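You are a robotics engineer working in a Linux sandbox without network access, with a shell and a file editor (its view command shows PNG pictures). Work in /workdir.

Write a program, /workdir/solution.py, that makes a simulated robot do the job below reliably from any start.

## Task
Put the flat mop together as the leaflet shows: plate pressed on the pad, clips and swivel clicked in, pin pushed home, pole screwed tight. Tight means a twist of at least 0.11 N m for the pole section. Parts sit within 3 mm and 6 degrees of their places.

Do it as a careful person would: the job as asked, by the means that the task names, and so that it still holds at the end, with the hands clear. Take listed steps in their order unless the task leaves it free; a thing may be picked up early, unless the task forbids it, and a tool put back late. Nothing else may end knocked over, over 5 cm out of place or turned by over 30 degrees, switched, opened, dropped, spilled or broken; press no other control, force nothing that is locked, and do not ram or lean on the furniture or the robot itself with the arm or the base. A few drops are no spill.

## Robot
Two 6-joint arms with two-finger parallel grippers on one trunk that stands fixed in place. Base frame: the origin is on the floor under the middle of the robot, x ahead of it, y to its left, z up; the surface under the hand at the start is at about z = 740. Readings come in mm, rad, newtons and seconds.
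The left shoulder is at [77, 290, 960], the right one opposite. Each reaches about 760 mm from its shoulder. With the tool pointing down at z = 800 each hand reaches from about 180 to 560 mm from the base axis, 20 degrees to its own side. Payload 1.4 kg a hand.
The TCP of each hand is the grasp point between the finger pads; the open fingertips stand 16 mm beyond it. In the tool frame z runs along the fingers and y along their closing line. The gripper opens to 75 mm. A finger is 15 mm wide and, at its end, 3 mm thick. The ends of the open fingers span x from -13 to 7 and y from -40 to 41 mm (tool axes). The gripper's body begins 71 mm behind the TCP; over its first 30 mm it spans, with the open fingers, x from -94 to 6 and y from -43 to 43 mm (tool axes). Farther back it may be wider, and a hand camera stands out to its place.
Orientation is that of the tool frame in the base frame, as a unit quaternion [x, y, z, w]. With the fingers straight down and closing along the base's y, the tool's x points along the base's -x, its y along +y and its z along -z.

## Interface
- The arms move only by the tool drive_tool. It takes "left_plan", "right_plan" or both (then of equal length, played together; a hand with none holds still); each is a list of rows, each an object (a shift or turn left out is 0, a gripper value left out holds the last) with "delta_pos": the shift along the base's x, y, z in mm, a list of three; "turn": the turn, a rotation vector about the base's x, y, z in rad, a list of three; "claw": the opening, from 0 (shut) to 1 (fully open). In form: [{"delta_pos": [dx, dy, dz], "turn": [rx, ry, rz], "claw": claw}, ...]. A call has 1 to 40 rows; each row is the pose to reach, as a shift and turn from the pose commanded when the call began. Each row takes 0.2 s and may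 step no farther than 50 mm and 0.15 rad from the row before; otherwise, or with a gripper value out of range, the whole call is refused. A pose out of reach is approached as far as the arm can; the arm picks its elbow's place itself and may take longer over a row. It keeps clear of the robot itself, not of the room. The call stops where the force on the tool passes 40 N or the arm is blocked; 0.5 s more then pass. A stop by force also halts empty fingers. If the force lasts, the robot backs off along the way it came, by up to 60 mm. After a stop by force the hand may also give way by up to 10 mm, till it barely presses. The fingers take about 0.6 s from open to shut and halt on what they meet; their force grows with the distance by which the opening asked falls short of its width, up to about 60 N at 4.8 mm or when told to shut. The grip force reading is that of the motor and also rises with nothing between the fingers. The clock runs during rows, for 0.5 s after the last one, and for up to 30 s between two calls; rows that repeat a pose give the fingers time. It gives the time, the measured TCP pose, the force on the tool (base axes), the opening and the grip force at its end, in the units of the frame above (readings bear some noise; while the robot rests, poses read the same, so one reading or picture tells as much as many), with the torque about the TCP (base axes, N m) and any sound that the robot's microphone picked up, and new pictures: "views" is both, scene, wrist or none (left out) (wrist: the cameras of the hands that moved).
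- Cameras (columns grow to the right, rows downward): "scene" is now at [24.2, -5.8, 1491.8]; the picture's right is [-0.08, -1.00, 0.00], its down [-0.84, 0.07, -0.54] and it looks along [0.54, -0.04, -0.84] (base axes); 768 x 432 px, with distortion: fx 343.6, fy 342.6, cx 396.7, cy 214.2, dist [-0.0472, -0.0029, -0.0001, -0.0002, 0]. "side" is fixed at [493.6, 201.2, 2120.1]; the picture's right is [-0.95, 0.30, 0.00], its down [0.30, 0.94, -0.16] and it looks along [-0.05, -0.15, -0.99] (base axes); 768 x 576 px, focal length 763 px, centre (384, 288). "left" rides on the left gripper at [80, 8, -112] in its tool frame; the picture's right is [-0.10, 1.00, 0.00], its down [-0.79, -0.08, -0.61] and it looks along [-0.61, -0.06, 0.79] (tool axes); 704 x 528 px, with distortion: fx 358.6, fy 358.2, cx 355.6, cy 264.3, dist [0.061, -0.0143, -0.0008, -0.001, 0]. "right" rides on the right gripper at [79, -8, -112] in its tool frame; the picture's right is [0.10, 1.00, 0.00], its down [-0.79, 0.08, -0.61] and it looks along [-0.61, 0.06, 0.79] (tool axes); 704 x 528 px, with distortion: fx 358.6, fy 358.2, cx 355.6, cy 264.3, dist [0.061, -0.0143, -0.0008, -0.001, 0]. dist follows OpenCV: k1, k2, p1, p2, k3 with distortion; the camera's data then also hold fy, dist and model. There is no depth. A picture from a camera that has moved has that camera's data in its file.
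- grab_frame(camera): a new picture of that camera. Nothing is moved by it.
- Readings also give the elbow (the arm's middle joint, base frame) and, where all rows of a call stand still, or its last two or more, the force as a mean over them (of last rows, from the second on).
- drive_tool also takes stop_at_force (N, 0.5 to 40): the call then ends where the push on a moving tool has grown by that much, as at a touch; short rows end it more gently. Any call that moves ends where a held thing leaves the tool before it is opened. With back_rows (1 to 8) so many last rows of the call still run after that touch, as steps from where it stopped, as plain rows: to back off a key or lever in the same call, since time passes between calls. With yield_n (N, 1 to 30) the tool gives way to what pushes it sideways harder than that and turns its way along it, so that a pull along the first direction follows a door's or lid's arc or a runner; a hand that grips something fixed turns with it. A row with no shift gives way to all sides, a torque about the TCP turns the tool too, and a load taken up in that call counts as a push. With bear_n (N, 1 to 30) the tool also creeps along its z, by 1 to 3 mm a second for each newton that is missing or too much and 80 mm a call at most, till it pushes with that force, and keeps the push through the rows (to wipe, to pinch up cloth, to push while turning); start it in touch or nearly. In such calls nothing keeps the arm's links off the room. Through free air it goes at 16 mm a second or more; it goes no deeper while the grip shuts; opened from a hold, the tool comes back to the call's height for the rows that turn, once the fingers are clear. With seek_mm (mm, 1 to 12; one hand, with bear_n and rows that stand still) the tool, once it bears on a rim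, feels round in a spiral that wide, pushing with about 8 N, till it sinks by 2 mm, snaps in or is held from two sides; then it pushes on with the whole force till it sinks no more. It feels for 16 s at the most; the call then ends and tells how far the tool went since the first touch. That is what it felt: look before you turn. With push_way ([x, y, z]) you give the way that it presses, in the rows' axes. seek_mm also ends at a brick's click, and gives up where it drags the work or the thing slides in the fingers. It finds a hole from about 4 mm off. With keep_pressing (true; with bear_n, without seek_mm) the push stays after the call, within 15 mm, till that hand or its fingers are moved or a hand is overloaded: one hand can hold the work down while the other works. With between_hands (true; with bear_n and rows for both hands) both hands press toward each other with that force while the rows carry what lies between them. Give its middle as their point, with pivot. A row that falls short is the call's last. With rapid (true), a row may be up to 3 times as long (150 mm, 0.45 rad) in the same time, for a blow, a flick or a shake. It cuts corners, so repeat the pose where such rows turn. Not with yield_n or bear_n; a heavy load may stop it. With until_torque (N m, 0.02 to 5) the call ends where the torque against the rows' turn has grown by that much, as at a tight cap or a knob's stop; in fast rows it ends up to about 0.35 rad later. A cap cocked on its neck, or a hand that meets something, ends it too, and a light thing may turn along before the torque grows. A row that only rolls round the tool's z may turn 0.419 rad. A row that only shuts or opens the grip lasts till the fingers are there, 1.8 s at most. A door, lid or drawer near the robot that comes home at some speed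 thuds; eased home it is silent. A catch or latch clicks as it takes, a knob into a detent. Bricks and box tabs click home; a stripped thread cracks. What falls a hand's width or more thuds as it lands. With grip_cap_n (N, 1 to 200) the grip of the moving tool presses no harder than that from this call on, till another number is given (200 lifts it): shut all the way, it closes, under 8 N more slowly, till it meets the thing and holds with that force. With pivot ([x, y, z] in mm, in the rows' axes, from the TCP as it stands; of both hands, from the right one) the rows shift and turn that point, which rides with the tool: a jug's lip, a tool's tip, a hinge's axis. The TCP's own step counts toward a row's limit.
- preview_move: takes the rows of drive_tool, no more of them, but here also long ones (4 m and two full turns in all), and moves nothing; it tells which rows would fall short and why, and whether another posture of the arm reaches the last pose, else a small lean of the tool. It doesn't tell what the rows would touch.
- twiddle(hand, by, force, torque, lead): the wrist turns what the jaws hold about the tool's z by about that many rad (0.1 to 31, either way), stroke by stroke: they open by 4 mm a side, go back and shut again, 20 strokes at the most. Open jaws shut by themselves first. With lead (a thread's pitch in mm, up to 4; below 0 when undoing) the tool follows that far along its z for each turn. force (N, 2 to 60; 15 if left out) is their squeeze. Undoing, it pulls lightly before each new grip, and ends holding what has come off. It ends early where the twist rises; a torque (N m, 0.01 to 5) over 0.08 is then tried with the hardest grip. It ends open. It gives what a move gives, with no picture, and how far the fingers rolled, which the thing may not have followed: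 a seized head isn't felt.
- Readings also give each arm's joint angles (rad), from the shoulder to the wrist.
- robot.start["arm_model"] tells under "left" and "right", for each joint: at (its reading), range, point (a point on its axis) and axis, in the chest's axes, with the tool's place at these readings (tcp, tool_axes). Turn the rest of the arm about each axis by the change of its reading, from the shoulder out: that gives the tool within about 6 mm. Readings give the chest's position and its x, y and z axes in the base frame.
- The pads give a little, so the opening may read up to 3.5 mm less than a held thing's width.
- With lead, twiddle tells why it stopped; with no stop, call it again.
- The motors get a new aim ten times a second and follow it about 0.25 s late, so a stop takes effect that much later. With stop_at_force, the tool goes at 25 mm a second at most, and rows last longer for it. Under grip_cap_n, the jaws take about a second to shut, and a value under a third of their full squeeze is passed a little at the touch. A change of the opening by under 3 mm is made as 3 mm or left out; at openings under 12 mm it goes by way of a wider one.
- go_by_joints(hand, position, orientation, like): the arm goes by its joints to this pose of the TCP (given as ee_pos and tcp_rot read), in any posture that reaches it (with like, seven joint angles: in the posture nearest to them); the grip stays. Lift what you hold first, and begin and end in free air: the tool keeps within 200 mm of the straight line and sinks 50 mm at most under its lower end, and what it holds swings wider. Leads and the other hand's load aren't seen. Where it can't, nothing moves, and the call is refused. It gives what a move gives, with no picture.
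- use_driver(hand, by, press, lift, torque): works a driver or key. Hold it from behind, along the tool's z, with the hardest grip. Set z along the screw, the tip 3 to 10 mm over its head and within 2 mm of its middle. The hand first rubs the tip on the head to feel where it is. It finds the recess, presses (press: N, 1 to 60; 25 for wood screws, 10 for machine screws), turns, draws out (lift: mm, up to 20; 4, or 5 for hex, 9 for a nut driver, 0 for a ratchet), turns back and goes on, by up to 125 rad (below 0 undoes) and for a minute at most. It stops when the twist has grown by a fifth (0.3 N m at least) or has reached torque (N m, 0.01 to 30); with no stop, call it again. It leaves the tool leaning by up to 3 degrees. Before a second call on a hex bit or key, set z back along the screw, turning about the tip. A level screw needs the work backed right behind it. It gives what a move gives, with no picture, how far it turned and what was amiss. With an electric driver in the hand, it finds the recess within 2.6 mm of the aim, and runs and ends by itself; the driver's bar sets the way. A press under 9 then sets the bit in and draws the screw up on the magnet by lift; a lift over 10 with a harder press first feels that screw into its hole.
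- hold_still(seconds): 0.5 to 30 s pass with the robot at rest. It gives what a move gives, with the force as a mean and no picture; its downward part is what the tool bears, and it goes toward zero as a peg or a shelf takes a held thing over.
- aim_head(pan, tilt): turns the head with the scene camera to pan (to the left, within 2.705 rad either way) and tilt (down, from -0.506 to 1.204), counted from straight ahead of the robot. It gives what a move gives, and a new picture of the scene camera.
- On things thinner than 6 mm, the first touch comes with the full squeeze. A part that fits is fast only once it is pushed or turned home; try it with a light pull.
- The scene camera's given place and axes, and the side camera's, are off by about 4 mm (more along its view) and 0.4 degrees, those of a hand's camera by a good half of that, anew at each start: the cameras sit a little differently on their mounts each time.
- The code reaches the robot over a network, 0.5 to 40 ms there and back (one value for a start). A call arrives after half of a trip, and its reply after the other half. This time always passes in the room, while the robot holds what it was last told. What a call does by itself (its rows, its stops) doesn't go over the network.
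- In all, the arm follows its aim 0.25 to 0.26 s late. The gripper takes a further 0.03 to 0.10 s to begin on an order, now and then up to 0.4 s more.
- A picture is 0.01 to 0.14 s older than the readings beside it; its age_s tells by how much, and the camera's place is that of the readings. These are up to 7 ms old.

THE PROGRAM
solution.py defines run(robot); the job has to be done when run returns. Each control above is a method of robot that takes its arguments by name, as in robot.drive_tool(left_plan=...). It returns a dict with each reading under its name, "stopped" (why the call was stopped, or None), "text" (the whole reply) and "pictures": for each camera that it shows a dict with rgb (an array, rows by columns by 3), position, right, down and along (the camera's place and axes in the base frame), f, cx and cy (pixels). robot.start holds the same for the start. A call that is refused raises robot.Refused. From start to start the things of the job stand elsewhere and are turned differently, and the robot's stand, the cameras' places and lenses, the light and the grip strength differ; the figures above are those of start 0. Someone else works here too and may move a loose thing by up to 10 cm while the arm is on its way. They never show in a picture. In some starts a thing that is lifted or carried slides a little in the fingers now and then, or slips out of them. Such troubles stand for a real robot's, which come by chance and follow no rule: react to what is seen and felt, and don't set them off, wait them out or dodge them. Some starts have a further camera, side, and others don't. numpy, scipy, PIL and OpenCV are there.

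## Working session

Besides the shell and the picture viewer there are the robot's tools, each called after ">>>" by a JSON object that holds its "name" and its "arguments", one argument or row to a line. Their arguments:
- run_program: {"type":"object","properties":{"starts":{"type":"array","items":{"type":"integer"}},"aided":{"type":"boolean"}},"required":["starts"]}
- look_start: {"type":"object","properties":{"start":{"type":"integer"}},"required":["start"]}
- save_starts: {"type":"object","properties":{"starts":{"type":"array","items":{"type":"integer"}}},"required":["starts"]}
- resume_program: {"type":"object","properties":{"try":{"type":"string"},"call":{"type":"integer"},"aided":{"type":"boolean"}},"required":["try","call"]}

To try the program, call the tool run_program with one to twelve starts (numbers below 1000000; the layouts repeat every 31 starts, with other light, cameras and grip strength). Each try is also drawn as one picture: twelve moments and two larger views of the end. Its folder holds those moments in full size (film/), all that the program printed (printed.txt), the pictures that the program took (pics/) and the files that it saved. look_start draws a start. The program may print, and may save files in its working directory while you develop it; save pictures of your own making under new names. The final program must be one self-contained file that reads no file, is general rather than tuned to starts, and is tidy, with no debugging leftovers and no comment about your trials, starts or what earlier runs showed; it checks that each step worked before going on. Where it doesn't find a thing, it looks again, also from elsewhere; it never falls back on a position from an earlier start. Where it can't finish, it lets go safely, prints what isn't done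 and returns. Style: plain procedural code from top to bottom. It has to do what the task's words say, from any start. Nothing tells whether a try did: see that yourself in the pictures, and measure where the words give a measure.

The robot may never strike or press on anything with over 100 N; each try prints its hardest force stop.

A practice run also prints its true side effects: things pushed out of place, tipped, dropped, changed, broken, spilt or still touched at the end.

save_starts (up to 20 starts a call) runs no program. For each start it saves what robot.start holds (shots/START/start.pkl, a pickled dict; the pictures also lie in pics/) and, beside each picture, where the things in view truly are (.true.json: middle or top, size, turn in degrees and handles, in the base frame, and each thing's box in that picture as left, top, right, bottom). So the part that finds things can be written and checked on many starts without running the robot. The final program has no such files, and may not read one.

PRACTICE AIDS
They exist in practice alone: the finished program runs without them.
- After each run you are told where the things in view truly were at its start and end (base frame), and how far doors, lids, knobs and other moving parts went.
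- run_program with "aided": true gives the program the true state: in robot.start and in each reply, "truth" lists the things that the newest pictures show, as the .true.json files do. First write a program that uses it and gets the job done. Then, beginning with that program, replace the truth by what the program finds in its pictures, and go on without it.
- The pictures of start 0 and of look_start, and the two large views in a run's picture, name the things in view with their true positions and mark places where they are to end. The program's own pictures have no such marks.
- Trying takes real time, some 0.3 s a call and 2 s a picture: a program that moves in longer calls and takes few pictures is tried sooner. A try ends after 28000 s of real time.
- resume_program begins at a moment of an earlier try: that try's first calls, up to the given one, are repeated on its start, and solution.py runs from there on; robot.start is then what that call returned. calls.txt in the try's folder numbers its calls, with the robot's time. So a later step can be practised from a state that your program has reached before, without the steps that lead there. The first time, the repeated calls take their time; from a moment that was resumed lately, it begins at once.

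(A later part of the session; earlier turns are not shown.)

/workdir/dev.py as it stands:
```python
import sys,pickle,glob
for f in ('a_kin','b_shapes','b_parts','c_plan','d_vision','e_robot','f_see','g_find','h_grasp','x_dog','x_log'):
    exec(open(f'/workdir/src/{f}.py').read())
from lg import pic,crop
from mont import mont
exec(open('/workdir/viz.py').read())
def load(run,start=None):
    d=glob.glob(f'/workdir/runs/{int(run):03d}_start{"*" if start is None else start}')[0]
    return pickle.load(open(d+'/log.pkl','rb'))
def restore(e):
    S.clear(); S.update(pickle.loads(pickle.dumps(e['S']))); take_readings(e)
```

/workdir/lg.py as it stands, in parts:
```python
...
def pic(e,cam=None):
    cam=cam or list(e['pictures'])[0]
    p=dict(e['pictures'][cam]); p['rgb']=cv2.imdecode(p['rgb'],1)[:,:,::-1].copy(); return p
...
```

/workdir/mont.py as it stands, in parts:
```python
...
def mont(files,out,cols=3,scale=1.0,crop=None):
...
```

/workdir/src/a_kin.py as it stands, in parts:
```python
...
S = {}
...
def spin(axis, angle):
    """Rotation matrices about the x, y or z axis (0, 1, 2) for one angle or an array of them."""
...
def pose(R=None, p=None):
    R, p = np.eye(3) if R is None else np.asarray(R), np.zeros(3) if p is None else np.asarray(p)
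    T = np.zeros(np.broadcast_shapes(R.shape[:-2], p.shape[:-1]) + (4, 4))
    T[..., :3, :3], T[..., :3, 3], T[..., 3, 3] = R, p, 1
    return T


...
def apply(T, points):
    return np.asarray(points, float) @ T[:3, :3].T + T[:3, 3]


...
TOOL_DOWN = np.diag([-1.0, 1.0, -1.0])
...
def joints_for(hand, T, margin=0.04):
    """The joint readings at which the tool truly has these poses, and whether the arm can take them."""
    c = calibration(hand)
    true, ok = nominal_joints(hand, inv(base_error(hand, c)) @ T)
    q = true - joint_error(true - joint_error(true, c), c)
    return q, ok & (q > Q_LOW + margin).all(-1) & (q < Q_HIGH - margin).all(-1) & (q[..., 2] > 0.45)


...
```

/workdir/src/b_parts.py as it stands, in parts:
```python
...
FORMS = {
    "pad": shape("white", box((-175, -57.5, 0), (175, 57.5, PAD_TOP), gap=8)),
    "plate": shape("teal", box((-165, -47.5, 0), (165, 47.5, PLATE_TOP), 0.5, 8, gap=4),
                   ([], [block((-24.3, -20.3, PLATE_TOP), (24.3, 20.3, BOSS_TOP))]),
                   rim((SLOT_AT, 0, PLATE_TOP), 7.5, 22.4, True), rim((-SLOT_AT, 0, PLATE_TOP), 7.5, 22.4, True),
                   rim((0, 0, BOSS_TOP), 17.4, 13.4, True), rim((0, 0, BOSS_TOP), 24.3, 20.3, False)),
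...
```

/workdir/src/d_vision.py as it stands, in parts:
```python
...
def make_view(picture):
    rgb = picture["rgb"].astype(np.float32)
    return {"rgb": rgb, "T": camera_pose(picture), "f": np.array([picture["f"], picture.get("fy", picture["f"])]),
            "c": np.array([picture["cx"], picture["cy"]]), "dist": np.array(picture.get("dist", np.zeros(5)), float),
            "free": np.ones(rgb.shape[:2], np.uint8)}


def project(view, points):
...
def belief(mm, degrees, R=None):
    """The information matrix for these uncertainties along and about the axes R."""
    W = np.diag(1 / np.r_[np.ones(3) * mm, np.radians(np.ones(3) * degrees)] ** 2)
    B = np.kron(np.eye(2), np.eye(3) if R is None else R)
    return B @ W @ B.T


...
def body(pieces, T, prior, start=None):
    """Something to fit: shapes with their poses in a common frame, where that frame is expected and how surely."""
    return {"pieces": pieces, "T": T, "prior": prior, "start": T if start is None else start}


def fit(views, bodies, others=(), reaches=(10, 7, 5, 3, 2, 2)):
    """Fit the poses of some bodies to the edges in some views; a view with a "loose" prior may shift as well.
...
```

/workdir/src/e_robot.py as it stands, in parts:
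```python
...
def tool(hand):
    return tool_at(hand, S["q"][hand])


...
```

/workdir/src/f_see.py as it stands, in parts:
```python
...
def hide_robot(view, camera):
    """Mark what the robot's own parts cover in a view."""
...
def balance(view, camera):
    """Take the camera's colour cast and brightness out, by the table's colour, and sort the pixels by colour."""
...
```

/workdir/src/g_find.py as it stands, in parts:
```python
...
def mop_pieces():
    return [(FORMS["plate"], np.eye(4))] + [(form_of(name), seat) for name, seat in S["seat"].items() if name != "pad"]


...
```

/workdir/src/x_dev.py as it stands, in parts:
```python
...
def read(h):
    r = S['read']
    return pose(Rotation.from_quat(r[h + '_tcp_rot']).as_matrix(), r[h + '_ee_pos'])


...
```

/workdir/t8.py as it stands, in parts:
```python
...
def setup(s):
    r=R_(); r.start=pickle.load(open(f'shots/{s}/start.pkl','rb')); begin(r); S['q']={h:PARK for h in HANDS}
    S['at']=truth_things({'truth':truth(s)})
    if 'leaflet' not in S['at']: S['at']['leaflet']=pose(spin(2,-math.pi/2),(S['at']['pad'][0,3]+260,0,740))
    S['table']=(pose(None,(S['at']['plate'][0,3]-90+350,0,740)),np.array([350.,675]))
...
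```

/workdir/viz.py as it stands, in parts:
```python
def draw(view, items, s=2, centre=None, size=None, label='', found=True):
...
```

```bash
cd /workdir; cat viz.py lg.py mont.py; cat runs/009_start13/printed.txt | cut -c1-260 | head -40
```

```text
def draw(view, items, s=2, centre=None, size=None, label='', found=True):
    h, w = view['free'].shape
    if centre is None: centre, size = (w / 2, h / 2), (w, h)
    o = np.array(centre) - np.array(size) / 2
    M = np.float32([[s, 0, -s * o[0]], [0, s, -s * o[1]]])
    img = view['rgb'].copy(); img[view['free'] == 0, 0] += 30
    im = cv2.warpAffine(np.clip(img[:, :, ::-1], 0, 255).astype(np.uint8), M, (int(size[0] * s), int(size[1] * s)), flags=cv2.INTER_CUBIC)
    for it in items:
        form, T = it[:2]
        X, uv, n, k, _ = visible_edges(view, form, T, it[2] if len(it) > 2 else ())
        if not len(X): continue
        off, q = find_edges(view, form['colour'], uv, n, k, 3)
        for a, b, c in zip(uv, off, q):
            col = (0, 255, 0) if c > 0.3 and abs(b) < 0.8 else (0, 255, 255) if c > 0.3 else (255, 0, 255)
            cv2.circle(im, tuple(np.round((a - o) * s * 8).astype(int)), 8, col, -1, cv2.LINE_AA, 3)
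    cv2.putText(im, label, (3, 14), 0, 0.5, (0, 255, 255), 1)
    return im
import pickle,glob,cv2,numpy as np
from mont import mont
def load(run):
    d=glob.glob(f'/workdir/runs/{int(run):03d}_*')[0]
    return pickle.load(open(d+'/log.pkl','rb'))
def pic(e,cam=None):
    cam=cam or list(e['pictures'])[0]
    p=dict(e['pictures'][cam]); p['rgb']=cv2.imdecode(p['rgb'],1)[:,:,::-1].copy(); return p
def proj(p,X):
    X=np.atleast_2d(np.array(X,float)); R=np.array([p['right'],p['down'],p['along']])
    K=np.array([[p['f'],0,p['cx']],[0,p.get('fy',p['f']),p['cy']],[0,0,1]])
    return cv2.projectPoints((X-p['position'])@R.T,np.zeros(3),np.zeros(3),K,np.array(p.get('dist',np.zeros(5)),float))[0][:,0]
def crop(p,uv,w=160,h=None,s=3,label=''):
    h=h or w
    M=np.float32([[s,0,-s*(uv[0]-w/2)],[0,s,-s*(uv[1]-h/2)]])
    im=cv2.warpAffine(p['rgb'][:,:,::-1],M,(int(w*s),int(h*s)),flags=cv2.INTER_CUBIC)
    cv2.putText(im,label,(3,14),0,0.5,(0,255,255),1)
    return im
import sys,cv2,numpy as np
def mont(files,out,cols=3,scale=1.0,crop=None):
    ims=[]
    for f in files:
        im=cv2.imread(f) if isinstance(f,str) else f
        if im is None: continue
        if crop: im=im[crop[1]:crop[3],crop[0]:crop[2]]
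        im=cv2.resize(im,None,fx=scale,fy=scale,interpolation=cv2.INTER_CUBIC if scale>1 else cv2.INTER_AREA)
        if isinstance(f,str): cv2.putText(im,f[-32:],(3,12),cv2.FONT_HERSHEY_SIMPLEX,0.4,(0,255,255),1)
        ims.append(im)
    h=max(i.shape[0] for i in ims);w=max(i.shape[1] for i in ims)
    rows=(len(ims)+cols-1)//cols
    M=np.zeros((rows*h,cols*w,3),np.uint8)
    for k,i in enumerate(ims):
        M[k//cols*h:k//cols*h+i.shape[0],k%cols*w:k%cols*w+i.shape[1]]=i
    cv2.imwrite(out,M)
if __name__=='__main__':
    mont(sys.argv[4:],sys.argv[1],int(sys.argv[2]),float(sys.argv[3]))
[1 t=2] REPLY drive_tool None {"left joints allow a turn about the tool's z of": [2.793, -1.571], "right joints allow a turn about the tool's z of": [1.222, -2.967]}
[2 t=7] REPLY drive_tool None {"left joints allow a turn about the tool's z of": [2.094, -2.094], "right joints allow a turn about the tool's z of": [2.094, -2.094]}
[4 t=8] survey [] {'leaflet': (0.92, np.float64(0.6)), 'plate': (0.78, np.float64(0.9)), 'pad': (0.81, np.float64(0.91)), 'holder': (0.56, np.float64(0.7)), 'pole': (0.68, np.float64(0.93)), 'socket': (0.66, np.float64(0.85)), 'pin': (0.68, np.float64(0.92)), 
[5 t=16] REPLY drive_tool None {"left joints allow a turn about the tool's z of": [0.698, -3.491]}
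[6 t=16] left calibrate (np.float64(0.94), np.float64(1.6))
[7 t=21] REPLY drive_tool None {"left joints allow a turn about the tool's z of": [1.92, -1.571]}
[8 t=21] left calibrate (np.float64(0.79), np.float64(2.8))
[9 t=24] REPLY drive_tool None {"left joints allow a turn about the tool's z of": [3.316, -0.698]}
[10 t=24] left calibrate (np.float64(0.83), np.float64(5.3))
[11 t=29] REPLY drive_tool None {"left joints allow a turn about the tool's z of": [2.094, -2.094]}
[12 t=36] REPLY drive_tool None {"right joints allow a turn about the tool's z of": [3.316, -0.873]}
[13 t=36] right calibrate (np.float64(0.94), np.float64(4.1))
[14 t=39] REPLY drive_tool None {"right joints allow a turn about the tool's z of": [2.269, -1.92]}
[15 t=39] right calibrate (np.float64(0.91), np.float64(8.2))
[16 t=43] REPLY drive_tool None {"right joints allow a turn about the tool's z of": [0.524, -3.491]}
[17 t=43] right calibrate (np.float64(0.8), np.float64(8.0))
[17 t=43] x [14.6 -0.2 -1.1 -0.  -0.4  0.4  0.4  0.4  1.7  0.9  0.5  0.   0.   0.7 14.8 -0.4 -1.2 -0.  -0.4  0.   0.6  0.7  2.5  1.  -2.3  0.   0.   0.6]
[18 t=45] REPLY drive_tool None {"right joints allow a turn about the tool's z of": [0.524, -1.222]}
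[19 t=45] spot pad (np.float64(0.48), 45, 9, array([-2.5 , -1.24,  1.27, -0.05, -0.34, -0.92]))
[19 t=45] plan plate right final 40.6 tilts [5. 5.] [402.97 -53.76 749.  ]
[20 t=50] REPLY drive_tool None {"right joints allow a turn about the tool's z of": [2.443, -0.524]}
[22 t=51] REPLY drive_tool None {"right joints allow a turn about the tool's z of": [2.443, -0.349]}
[24 t=53] REPLY drive_tool None {"right joints allow a turn about the tool's z of": [2.443, -0.175]}
[25 t=54] REPLY drive_tool None {"right joints allow a turn about the tool's z of": [2.443, -0.349]}
[26 t=55] REPLY drive_tool None {"right joints allow a turn about the tool's z of": [2.443, -0.349]}
[26 t=55] at grasp [ 2.49 -2.79 -0.21 -0.15 -0.12 -0.07]
[27 t=56] REPLY drive_tool None {'left_mean force': [0.11, 0.62, 0.52], 'right_mean force': [-0.32, 0.47, -0.02], "right joints allow a turn about the tool's z of": [2.443, -0.524]}
[27 t=56] gripped plate 40.3 40.6
[28 t=57] REPLY drive_tool None {"right joints allow a turn about the tool's z of": [2.443, -0.524]}
[29 t=57] load plate 0.8 120 [ 0.39  0.04 -0.88  0.62 -0.13  0.13]
[30 t=61] REPLY drive_tool None {"right joints allow a turn about the tool's z of": [2.967, -1.222]}
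[32 t=61] hover 0.85 0.91 [ 2.5   8.3  27.23  0.88 -0.92 -0.2 ] [0.82 0.87 1.36] [('mop pad', [401.0, -52.0, 744.0], -90.0, 0), ('mop plate', [403.0, -43.0, 790.0], 90.0, 1)]
[33 t=62] REPLY drive_tool None {"right joints allow a turn about the tool's z of": [2.967, -1.222]}
[34 t=63] REPLY drive_tool None {"right joints allow a turn about the tool's z of": [2.967, -1.222]}
[34 t=63] reach 0.5000376028572475
[36 t=63] hover 0.78 0.68 [ 0.73 -2.09  7.39 -0.05  0.55 -0.52] [0.33 0.71 0.56] [('mop pad', [401.0, -52.0, 744.0], -90.0, 0), ('mop plate', [402.0, -53.0, 768.0], 90.0, 1)]
[37 t=64] REPLY drive_tool None {"right joints allow a turn about the tool's z of": [2.967, -1.222]}
[38 t=65] REPLY drive_tool None {"right joints allow a turn about the tool's z of": [2.967, -1.222]}
[39 t=66] REPLY drive_tool None {"right joints allow a turn about the tool's z of": [2.967, -1.222]}
[40 t=67] REPLY drive_tool None {"right joints allow a turn about the tool's z of": [2.967, -1.222]}
```

```bash
cd /workdir; cat >> dev.py <<'EOF'
def view_of(L,i,cam=None):
    e=L[i]; restore(e); cam=cam or list(e['pictures'])[0]
    v=make_view(pic(e,cam))
    if cam!='scene': v=dict(v,T=tool(cam)@S['mount'][cam],hand=cam)
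    hide_robot(v,cam); v=balance(v,cam)
    return dict(v,reach=5) if cam=='scene' else v
def note(*a): print(*a)
EOF
cat > t13.py <<'EOF'
exec(open('dev.py').read())
L=load(9)
print([(i,list(e['pictures'])) for i,e in enumerate(L) if e['pictures']])
v=view_of(L,19); T=L[20]['S']['at']['pad']
a=draw(v,[(FORMS['pad'],T)],1)
v2=view_of(L,41) if L[41]['pictures'] else view_of(L,35)
b=draw(v2,[(FORMS['pad'],S['at']['pad'],[(FORMS['plate'],S['at']['plate'])]),(FORMS['plate'],S['at']['plate'])],1)
mont([a,b],'v/a.png',2)
EOF
rm -f v/a.png; python3 t13.py
```

```text
[(0, ['scene', 'right', 'left', 'side']), (3, ['scene']), (4, ['scene']), (6, ['left']), (8, ['left']), (10, ['left']), (13, ['right']), (15, ['right']), (17, ['right']), (19, ['right']), (21, ['right']), (23, ['right']), (29, ['right']), (31, ['right']), (32, ['scene']), (35, ['right']), (36, ['scene']), (41, ['right']), (42, ['scene']), (48, ['right']), (56, ['right']), (58, ['right']), (59, ['scene']), (61, ['right']), (67, ['right']), (70, ['left']), (72, ['left']), (74, ['left']), (76, ['left'])]
```

View /workdir/v/a.png

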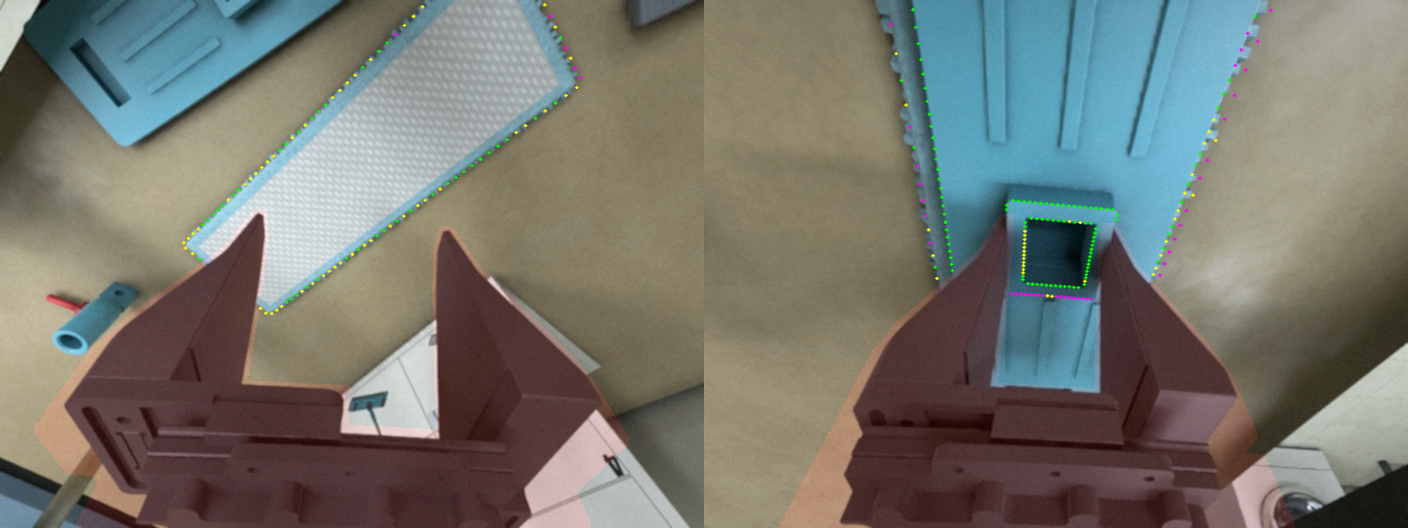

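```bash
cd /workdir; cat >> dev.py <<'EOF'
def rectify(v,T,z,x0,x1,y0,y1,s=4,grid=10):
    xs,ys=np.meshgrid(np.arange(x0,x1,1/s),np.arange(y1,y0,-1/s))
    uv=project(v,apply(T,np.column_stack([xs.ravel(),ys.ravel(),np.full(xs.size,z)]))).reshape(*xs.shape,2).astype(np.float32)
    im=np.clip(cv2.remap(v['rgb'],uv,None,cv2.INTER_CUBIC)[:,:,::-1]*1.2,0,255).astype(np.uint8).copy()
    for x in np.arange(math.ceil(x0/grid)*grid,x1,grid):
        for y in np.arange(math.ceil(y0/grid)*grid,y1,grid): cv2.circle(im,(round((x-x0)*s),round((y1-y)*s)),1,(0,0,255),-1)
    return im
EOF
cat > t13.py <<'EOF'
exec(open('dev.py').read())
L=load(9)
v=view_of(L,19); T=L[20]['S']['at']['pad']
a=rectify(v,T,9,-190,190,-70,70,3.6)
v=view_of(L,56); print(S['at']['plate'][:3,3],S['at']['pad'][:3,3])
r=fit([v],[body(mop_pieces(),S['at']['plate'],belief(3,2))])[0]
b=rectify(v,r['T'],0,-190,190,-70,70,3.6)
v=view_of(L,70)
c=draw(v,[],1); v=view_of(L,72); d=draw(v,[],1)
mont([a,b],'v/a.png',1); mont([c,d],'v/b.png',2)
EOF
rm -f v/a.png; python3 t13.py
```

```text
[411.97 -48.91 752.42] [402.97 -53.76 741.26]
```

View /workdir/v/a.png

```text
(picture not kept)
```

View /workdir/v/b.png

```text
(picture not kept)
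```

```bash
cd /workdir; cat t8.py tab.py | head -40; python3 tab.py | cut -c1-200
```

```text
exec(open('dev.py').read())
from tab import truth
class R_: pass
def setup(s):
    r=R_(); r.start=pickle.load(open(f'shots/{s}/start.pkl','rb')); begin(r); S['q']={h:PARK for h in HANDS}
    S['at']=truth_things({'truth':truth(s)})
    if 'leaflet' not in S['at']: S['at']['leaflet']=pose(spin(2,-math.pi/2),(S['at']['pad'][0,3]+260,0,740))
    S['table']=(pose(None,(S['at']['plate'][0,3]-90+350,0,740)),np.array([350.,675]))
if __name__=='__main__':
  for s in range(31):
    setup(s); t0=time.time()
    if s in (0,5,6,11,17,19,24,26,12): del S['at']['socket']
    goals=[S['at']['pad']@pose(spin(2,a),(0,0,9)) for a in (0,math.pi)]
    try:
        h,g,goal,last=plan('plate',goals); G=GRASPS['plate']['T'][g]
        print(s,S['at']['pad'][:2,3],h,GRASPS['plate']['width'][g],'tilt',round(math.degrees(tool_tilts('plate',goal)[g])),np.degrees(joints_for(h,goal@G)[0]).round(0),round(time.time()-t0,1))
    except Trouble as e: print(s,S['at']['pad'][:2,3],S['at']['plate'][:2,3],e)
import json,glob,pickle,sys
def truth(s):
    T={}
    for f in glob.glob(f'/workdir/shots/{s}/pics/*.true.json'):
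        for t in json.load(open(f))['things']:
            T[(t['name'],tuple(t['centre']))]=t
    return [T[k] for k in sorted(T)]
if __name__=='__main__':
  ab={'end clip':'clip','hinge pin':'pin','mop leaflet':'leaf','mop pad':'pad','mop parts holder':'hold','mop plate':'plate','pole section':'pole','pole socket':'SOCK','swivel fork':'fork'}
  for s in range(31):
    o=f'{s:2d} '
    for t in truth(s):
        if t['name'] in('mop leaflet','mop parts holder'): continue
        c=t['centre']
        o+=f"{ab[t['name']]}({c[0]:.0f},{c[1]:.0f}"+(f",{c[2]:.0f},t{t['tilt']}" if t['name']=='pole socket' or (t['tilt'] not in (0,90)) else '')+(f",y{t['yaw']:.0f}" if t['name'] in('mop pad','mop plate') else '')+") "
    print(o)
 0 clip(396,226) clip(539,362) pin(327,-330) pad(515,-30,y-90) plate(352,-10,y-82) pole(508,-353) SOCK(485,-92,791,t0) fork(476,206) 
 1 clip(269,143) clip(501,179) pin(233,-350) pad(452,-125,y-95) plate(252,-83,y-85) pole(325,-470) SOCK(311,-317,782,t0) fork(353,156) 
 2 clip(303,447) clip(559,294) pin(349,-328) pad(504,46,y103) plate(335,-13,y-89) pole(449,-341) SOCK(453,-73,782,t0) fork(436,327) 
 3 clip(265,194) clip(335,376) pin(524,-323) pad(422,-52,y-99) plate(242,-43,y-97) pole(341,-396) SOCK(438,-520,782,t0) fork(455,202) 
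 4 clip(257,358) clip(315,411) pin(219,-156) pad(432,26,y93) plate(265,102,y-92) pole(442,-287) SOCK(292,-196,782,t0) fork(467,267) 
 5 clip(479,292) clip(573,246) pin(633,-11) pad(503,24,y-89) plate(364,4,y-89) pole(510,-315) SOCK(501,37,791,t0) fork(363,303) 
 6 clip(326,300) clip(343,146) pin(295,-503) pad(510,-115,y-98) plate(314,-120,y-84) pole(475,-440) SOCK(464,-161,791,t0) fork(486,183) 
 7 clip(348,302) clip(484,413) pin(350,-240) pad(523,58,y-83) plate(334,76,y-90) pole(499,-265) SOCK(617,-258,782,t0) fork(462,308) 
 8 clip(408,342) clip(444,261) pin(484,-367) pad(646,-30,y104) plate(443,-7,y-77) pole(609,-401) SOCK(393,-232,782,t0) fork(594,200) 
 9 clip(326,311) clip(430,413) pin(292,-197) pad(522,16,y106) plate(304,90,y-86) pole(530,-352) SOCK(432,-22,782,t0) fork(575,314) 
10 clip(306,364) clip(380,285) pin(278,-290) pad(534,151,y-91) plate(352,-35,y86) pole(561,-235) SOCK(623,-247,782,t0) fork(504,410) 
11 clip(271,63) clip(528,52) pin(398,-549) pad(394,-91,y-90) plate(243,-152,y-92) pole(429,-450) SOCK(352,-86,791,t0) fork(397,213) 
12 clip(348,321) clip(497,478) pin(327,-307) pad(452,75,y-95) plate(289,-3,y-87) pole(510,-300) SOCK(346,-9,763,t66) fork(459,321) 
13 clip(257,278) clip(443,195) pin(314,-385) pad(401,-52,y-90) plate(245,-15,y78) pole(442,-468) SOCK(337,-328,782,t0) fork(401,316) 
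14 clip(184,-76) clip(339,324) pin(541,-473) pad(419,-19,y-98) plate(266,-88,y-88) pole(389,-356) SOCK(303,-349,782,t0) fork(256,138) 
15 clip(367,319) clip(630,106) pin(316,-485) pad(476,-134,y-94) plate(326,-98,y-91) pole(477,-453) SOCK(545,-496,782,t0) fork(387,184) 
16 clip(470,317) clip(568,335) pin(519,-392) pad(516,50,y91) plate(373,33,y-85) pole(494,-304) SOCK(602,-177,782,t0) fork(462,447) 
17 clip(408,92) clip(509,234) pin(403,-373) pad(538,-150,y78) plate(340,-124,y-90) pole(591,-480) SOCK(568,-244,791,t0) fork(489,124) 
18 clip(389,372) clip(556,155) pin(199,-183) pad(447,-55,y-91) plate(259,154,y81) pole(498,-380) SOCK(233,-343,782,t0) fork(394,174) 
19 clip(263,431) clip(534,0) pin(320,-246) pad(418,35,y-91) plate(283,-30,y-93) pole(489,-354) SOCK(439,29,791,t0) fork(423,343) 
20 clip(523,94) clip(698,159) pin(409,-426) pad(489,-146,y-84) plate(340,-106,y-91) pole(603,-469) SOCK(443,-493,782,t0) fork(593,102) 
21 clip(304,349) clip(449,140) pin(313,-362) pad(478,-74,y-91) plate(324,5,y-87) pole(525,-404) SOCK(397,-360,782,t0) fork(553,162) 
22 clip(388,227) clip(481,342) pin(379,-284) pad(586,-11,y-91) plate(412,-39,y-83) pole(661,-393) SOCK(422,-359,782,t0) fork(517,254) 
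23 clip(300,336) clip(352,238) pin(254,-94) pad(415,20,y-90) plate(219,121,y-86) pole(412,-296) SOCK(512,-67,782,t0) fork(393,343) 
24 clip(308,422) clip(434,292) pin(352,-261) pad(486,38,y73) plate(295,-40,y92) pole(482,-313) SOCK(521,57,791,t0) fork(584,307) 
25 clip(462,348) clip(555,290) pin(461,-210) pad(534,64,y-85) plate(359,179,y-87) pole(569,-315) SOCK(462,-283,782,t0) fork(677,419) 
26 clip(252,204) clip(340,308) pin(292,-342) pad(415,-30,y-90) plate(263,-109,y-84) pole(464,-388) SOCK(372,-81,791,t0) fork(566,-69) 
27 clip(333,390) clip(415,393) pin(462,-218) pad(552,-5,y-86) plate(334,150,y87) pole(620,-350) SOCK(353,-254,782,t0) fork(501,370) 
28 clip(264,373) clip(448,228) pin(556,-331) pad(419,-40,y-88) plate(275,24,y-85) pole(327,-355) SOCK(415,-455,782,t0) fork(460,350) 
29 clip(270,205) clip(393,367) pin(507,-401) pad(511,93,y-87) plate(373,97,y-92) pole(441,-285) SOCK(238,-189,782,t0) fork(509,326) 
30 clip(254,516) clip(382,343) pin(376,-196) pad(427,101,y89) plate(261,31,y-84) pole(515,-278) SOCK(189,-199,782,t0) fork(240,352) 
```

```bash
cd /workdir; cat > t14.py <<'EOF'
exec(open('t8.py').read().split("if __name__")[0])
setup(13)
def arc(hand,p,t,cam):
    az=np.radians(np.arange(-180,180,3.0))
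    R=spin(2,az)@spin(1,-t)@TOOL_DOWN@spin(2,0 if cam else math.pi)
    T=pose(R,p); q,ok=joints_for(hand,T,0.08)
    best=(0,0,0); run=0
    for k in range(240):
        good=ok[k%120] and (run==0 or np.abs(q[k%120]-q[(k-1)%120]).max()<0.3)
        run=run+1 if good else 0
        if run>best[0]: best=(run,k)
    return best[0]*3,(best[1]-best[0]+1)*3-180
for cam in (1,0):
  for z in (930,1000,1090):
    for t in (20,35,50,65,80,90):
        print('cam',cam,'z',z,'t',t,' '.join('%3d@%4d'%arc('right',np.array([x,y,z]),math.radians(t),cam) for x,y in ((340,0),(400,0),(460,0),(400,-80),(460,-80),(400,80),(500,-380),(620,-400),(330,-400))))
EOF
python3 t14.py
```

```text
cam 1 z 930 t 20 216@ -60 183@ -48 129@ -27 219@ -75 180@ -60 105@  -3 186@-102   0@-177 219@-129
cam 1 z 930 t 35 189@ -45 174@ -45 153@ -39 189@ -60 174@ -57 147@ -24 174@ -96  78@ -48 198@-117
cam 1 z 930 t 50 174@ -39 168@ -42 156@ -39 177@ -54 168@ -54 153@ -27 168@ -93 120@ -69 171@-105
cam 1 z 930 t 65 162@ -33 159@ -36 153@ -39 162@ -48 159@ -48 153@ -27 159@ -87 135@ -75  48@ -93
cam 1 z 930 t 80  99@   0 102@  -9 108@ -15  99@ -15 102@ -21 105@  -3 102@ -60 111@ -63   0@-177
cam 1 z 930 t 90  21@   3  96@  -6 102@ -12  18@ -12  96@ -18  99@   0  96@ -57 105@ -60   0@-177
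cam 1 z 1000 t 20 144@ -24 108@ -12   0@-177 147@ -39 102@ -21   0@-177 114@ -66   0@-177 186@-111
cam 1 z 1000 t 35 156@ -30 141@ -27 120@ -21 156@ -45 138@ -39 111@  -6 144@ -81   0@-177 168@-102
cam 1 z 1000 t 50 156@ -30 147@ -30 138@ -30 153@ -42 150@ -45 135@ -18 150@ -84  99@ -57 156@ -96
cam 1 z 1000 t 65 150@ -27 147@ -30 144@ -33 150@ -42 150@ -45 141@ -21 150@ -84 126@ -72 141@ -90
cam 1 z 1000 t 80  99@   0 102@  -9 108@ -15  99@ -15 102@ -21 105@  -3 102@ -60 111@ -63  12@   9
cam 1 z 1000 t 90  93@   3  96@  -6 102@ -12  93@ -12  96@ -18  99@   0  96@ -57 105@ -60   0@-177
cam 1 z 1090 t 20   0@-177   0@-177   0@-177   0@-177   0@-177   0@-177   0@-177   0@-177  54@ -45
cam 1 z 1090 t 35 102@  -3  81@   3   0@-177 105@ -18  78@  -9   0@-177  84@ -51   0@-177 111@ -75
cam 1 z 1090 t 50 126@ -15 120@ -18 102@ -12 126@ -30 120@ -30  93@   3 120@ -69  30@ -24 123@ -81
cam 1 z 1090 t 65 132@ -18 132@ -24 126@ -24 135@ -33 132@ -36 123@ -12 132@ -75  99@ -57 123@ -81
cam 1 z 1090 t 80  99@   0 102@  -9 108@ -15  99@ -15 102@ -21 105@  -3 102@ -60 111@ -63  78@ -57
cam 1 z 1090 t 90  93@   3  96@  -6 102@ -12  93@ -12  96@ -18  99@   0  96@ -57 105@ -60  72@ -54
cam 0 z 930 t 20  48@ -54  36@ -48  21@ -39  48@ -69  33@ -60  15@ -24  36@-102   0@-177  96@-165
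cam 0 z 930 t 35  42@ -45  33@ -45  24@ -42  42@ -60  33@ -57  21@ -27  36@  45   6@ -72  69@-132
cam 0 z 930 t 50  36@ 102  30@ -42  24@ -42  36@ -54  30@ -54  21@ 108  30@ -93   9@  51  57@  24
cam 0 z 930 t 65  27@ -33  21@ -36  18@ -39  27@ -48  24@ -51  15@ -27  24@ -90   6@ -78  45@  24
cam 0 z 930 t 80   0@-177   0@-177   0@-177   0@-177   0@-177   0@-177   0@-177   0@-177   0@-177
cam 0 z 930 t 90   0@-177   0@-177   0@-177   0@-177   0@-177   0@-177   0@-177   0@-177   0@-177
cam 0 z 1000 t 20  24@ -30  15@ -27   3@ -21  24@ -45  12@ -39   0@-177  15@ -81   0@-177  45@-114
cam 0 z 1000 t 35  30@ -33  21@ -33  12@ -30  30@ -48  21@ -45  12@ -18  24@  45   0@-177  42@-105
cam 0 z 1000 t 50  27@ 102  21@ -33  18@ -36  27@ -45  21@ -45  15@ 108  24@ -87   3@ -72  39@  24
cam 0 z 1000 t 65  21@ -27  18@ -33  15@ -36  21@ -42  18@ -45  12@ -24  18@ -84   3@ -75  33@  24
cam 0 z 1000 t 80   0@-177   0@-177   0@-177   0@-177   0@-177   0@-177   0@-177   0@-177   0@-177
cam 0 z 1000 t 90   0@-177   0@-177   0@-177   0@-177   0@-177   0@-177   0@-177   0@-177   0@-177
cam 0 z 1090 t 20   0@-177   0@-177   0@-177   0@-177   0@-177   0@-177   0@-177   0@-177   0@-177
cam 0 z 1090 t 35   6@ -12   3@ -15   0@-177   9@ -27   3@ -27   0@-177   3@ -66   0@-177  12@ -75
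cam 0 z 1090 t 50  12@ -18  12@ -24   6@ -24  15@ -33  12@ -36   3@ -12  12@ -75   0@-177  18@ -81
cam 0 z 1090 t 65  15@ -21  12@ -27   9@ -30  15@ -36  12@ -39   6@ -18  12@ -78   0@-177  18@ -81
cam 0 z 1090 t 80   0@-177   0@-177   0@-177   0@-177   0@-177   0@-177   0@-177   0@-177   0@-177
cam 0 z 1090 t 90   0@-177   0@-177   0@-177   0@-177   0@-177   0@-177   0@-177   0@-177   0@-177
```

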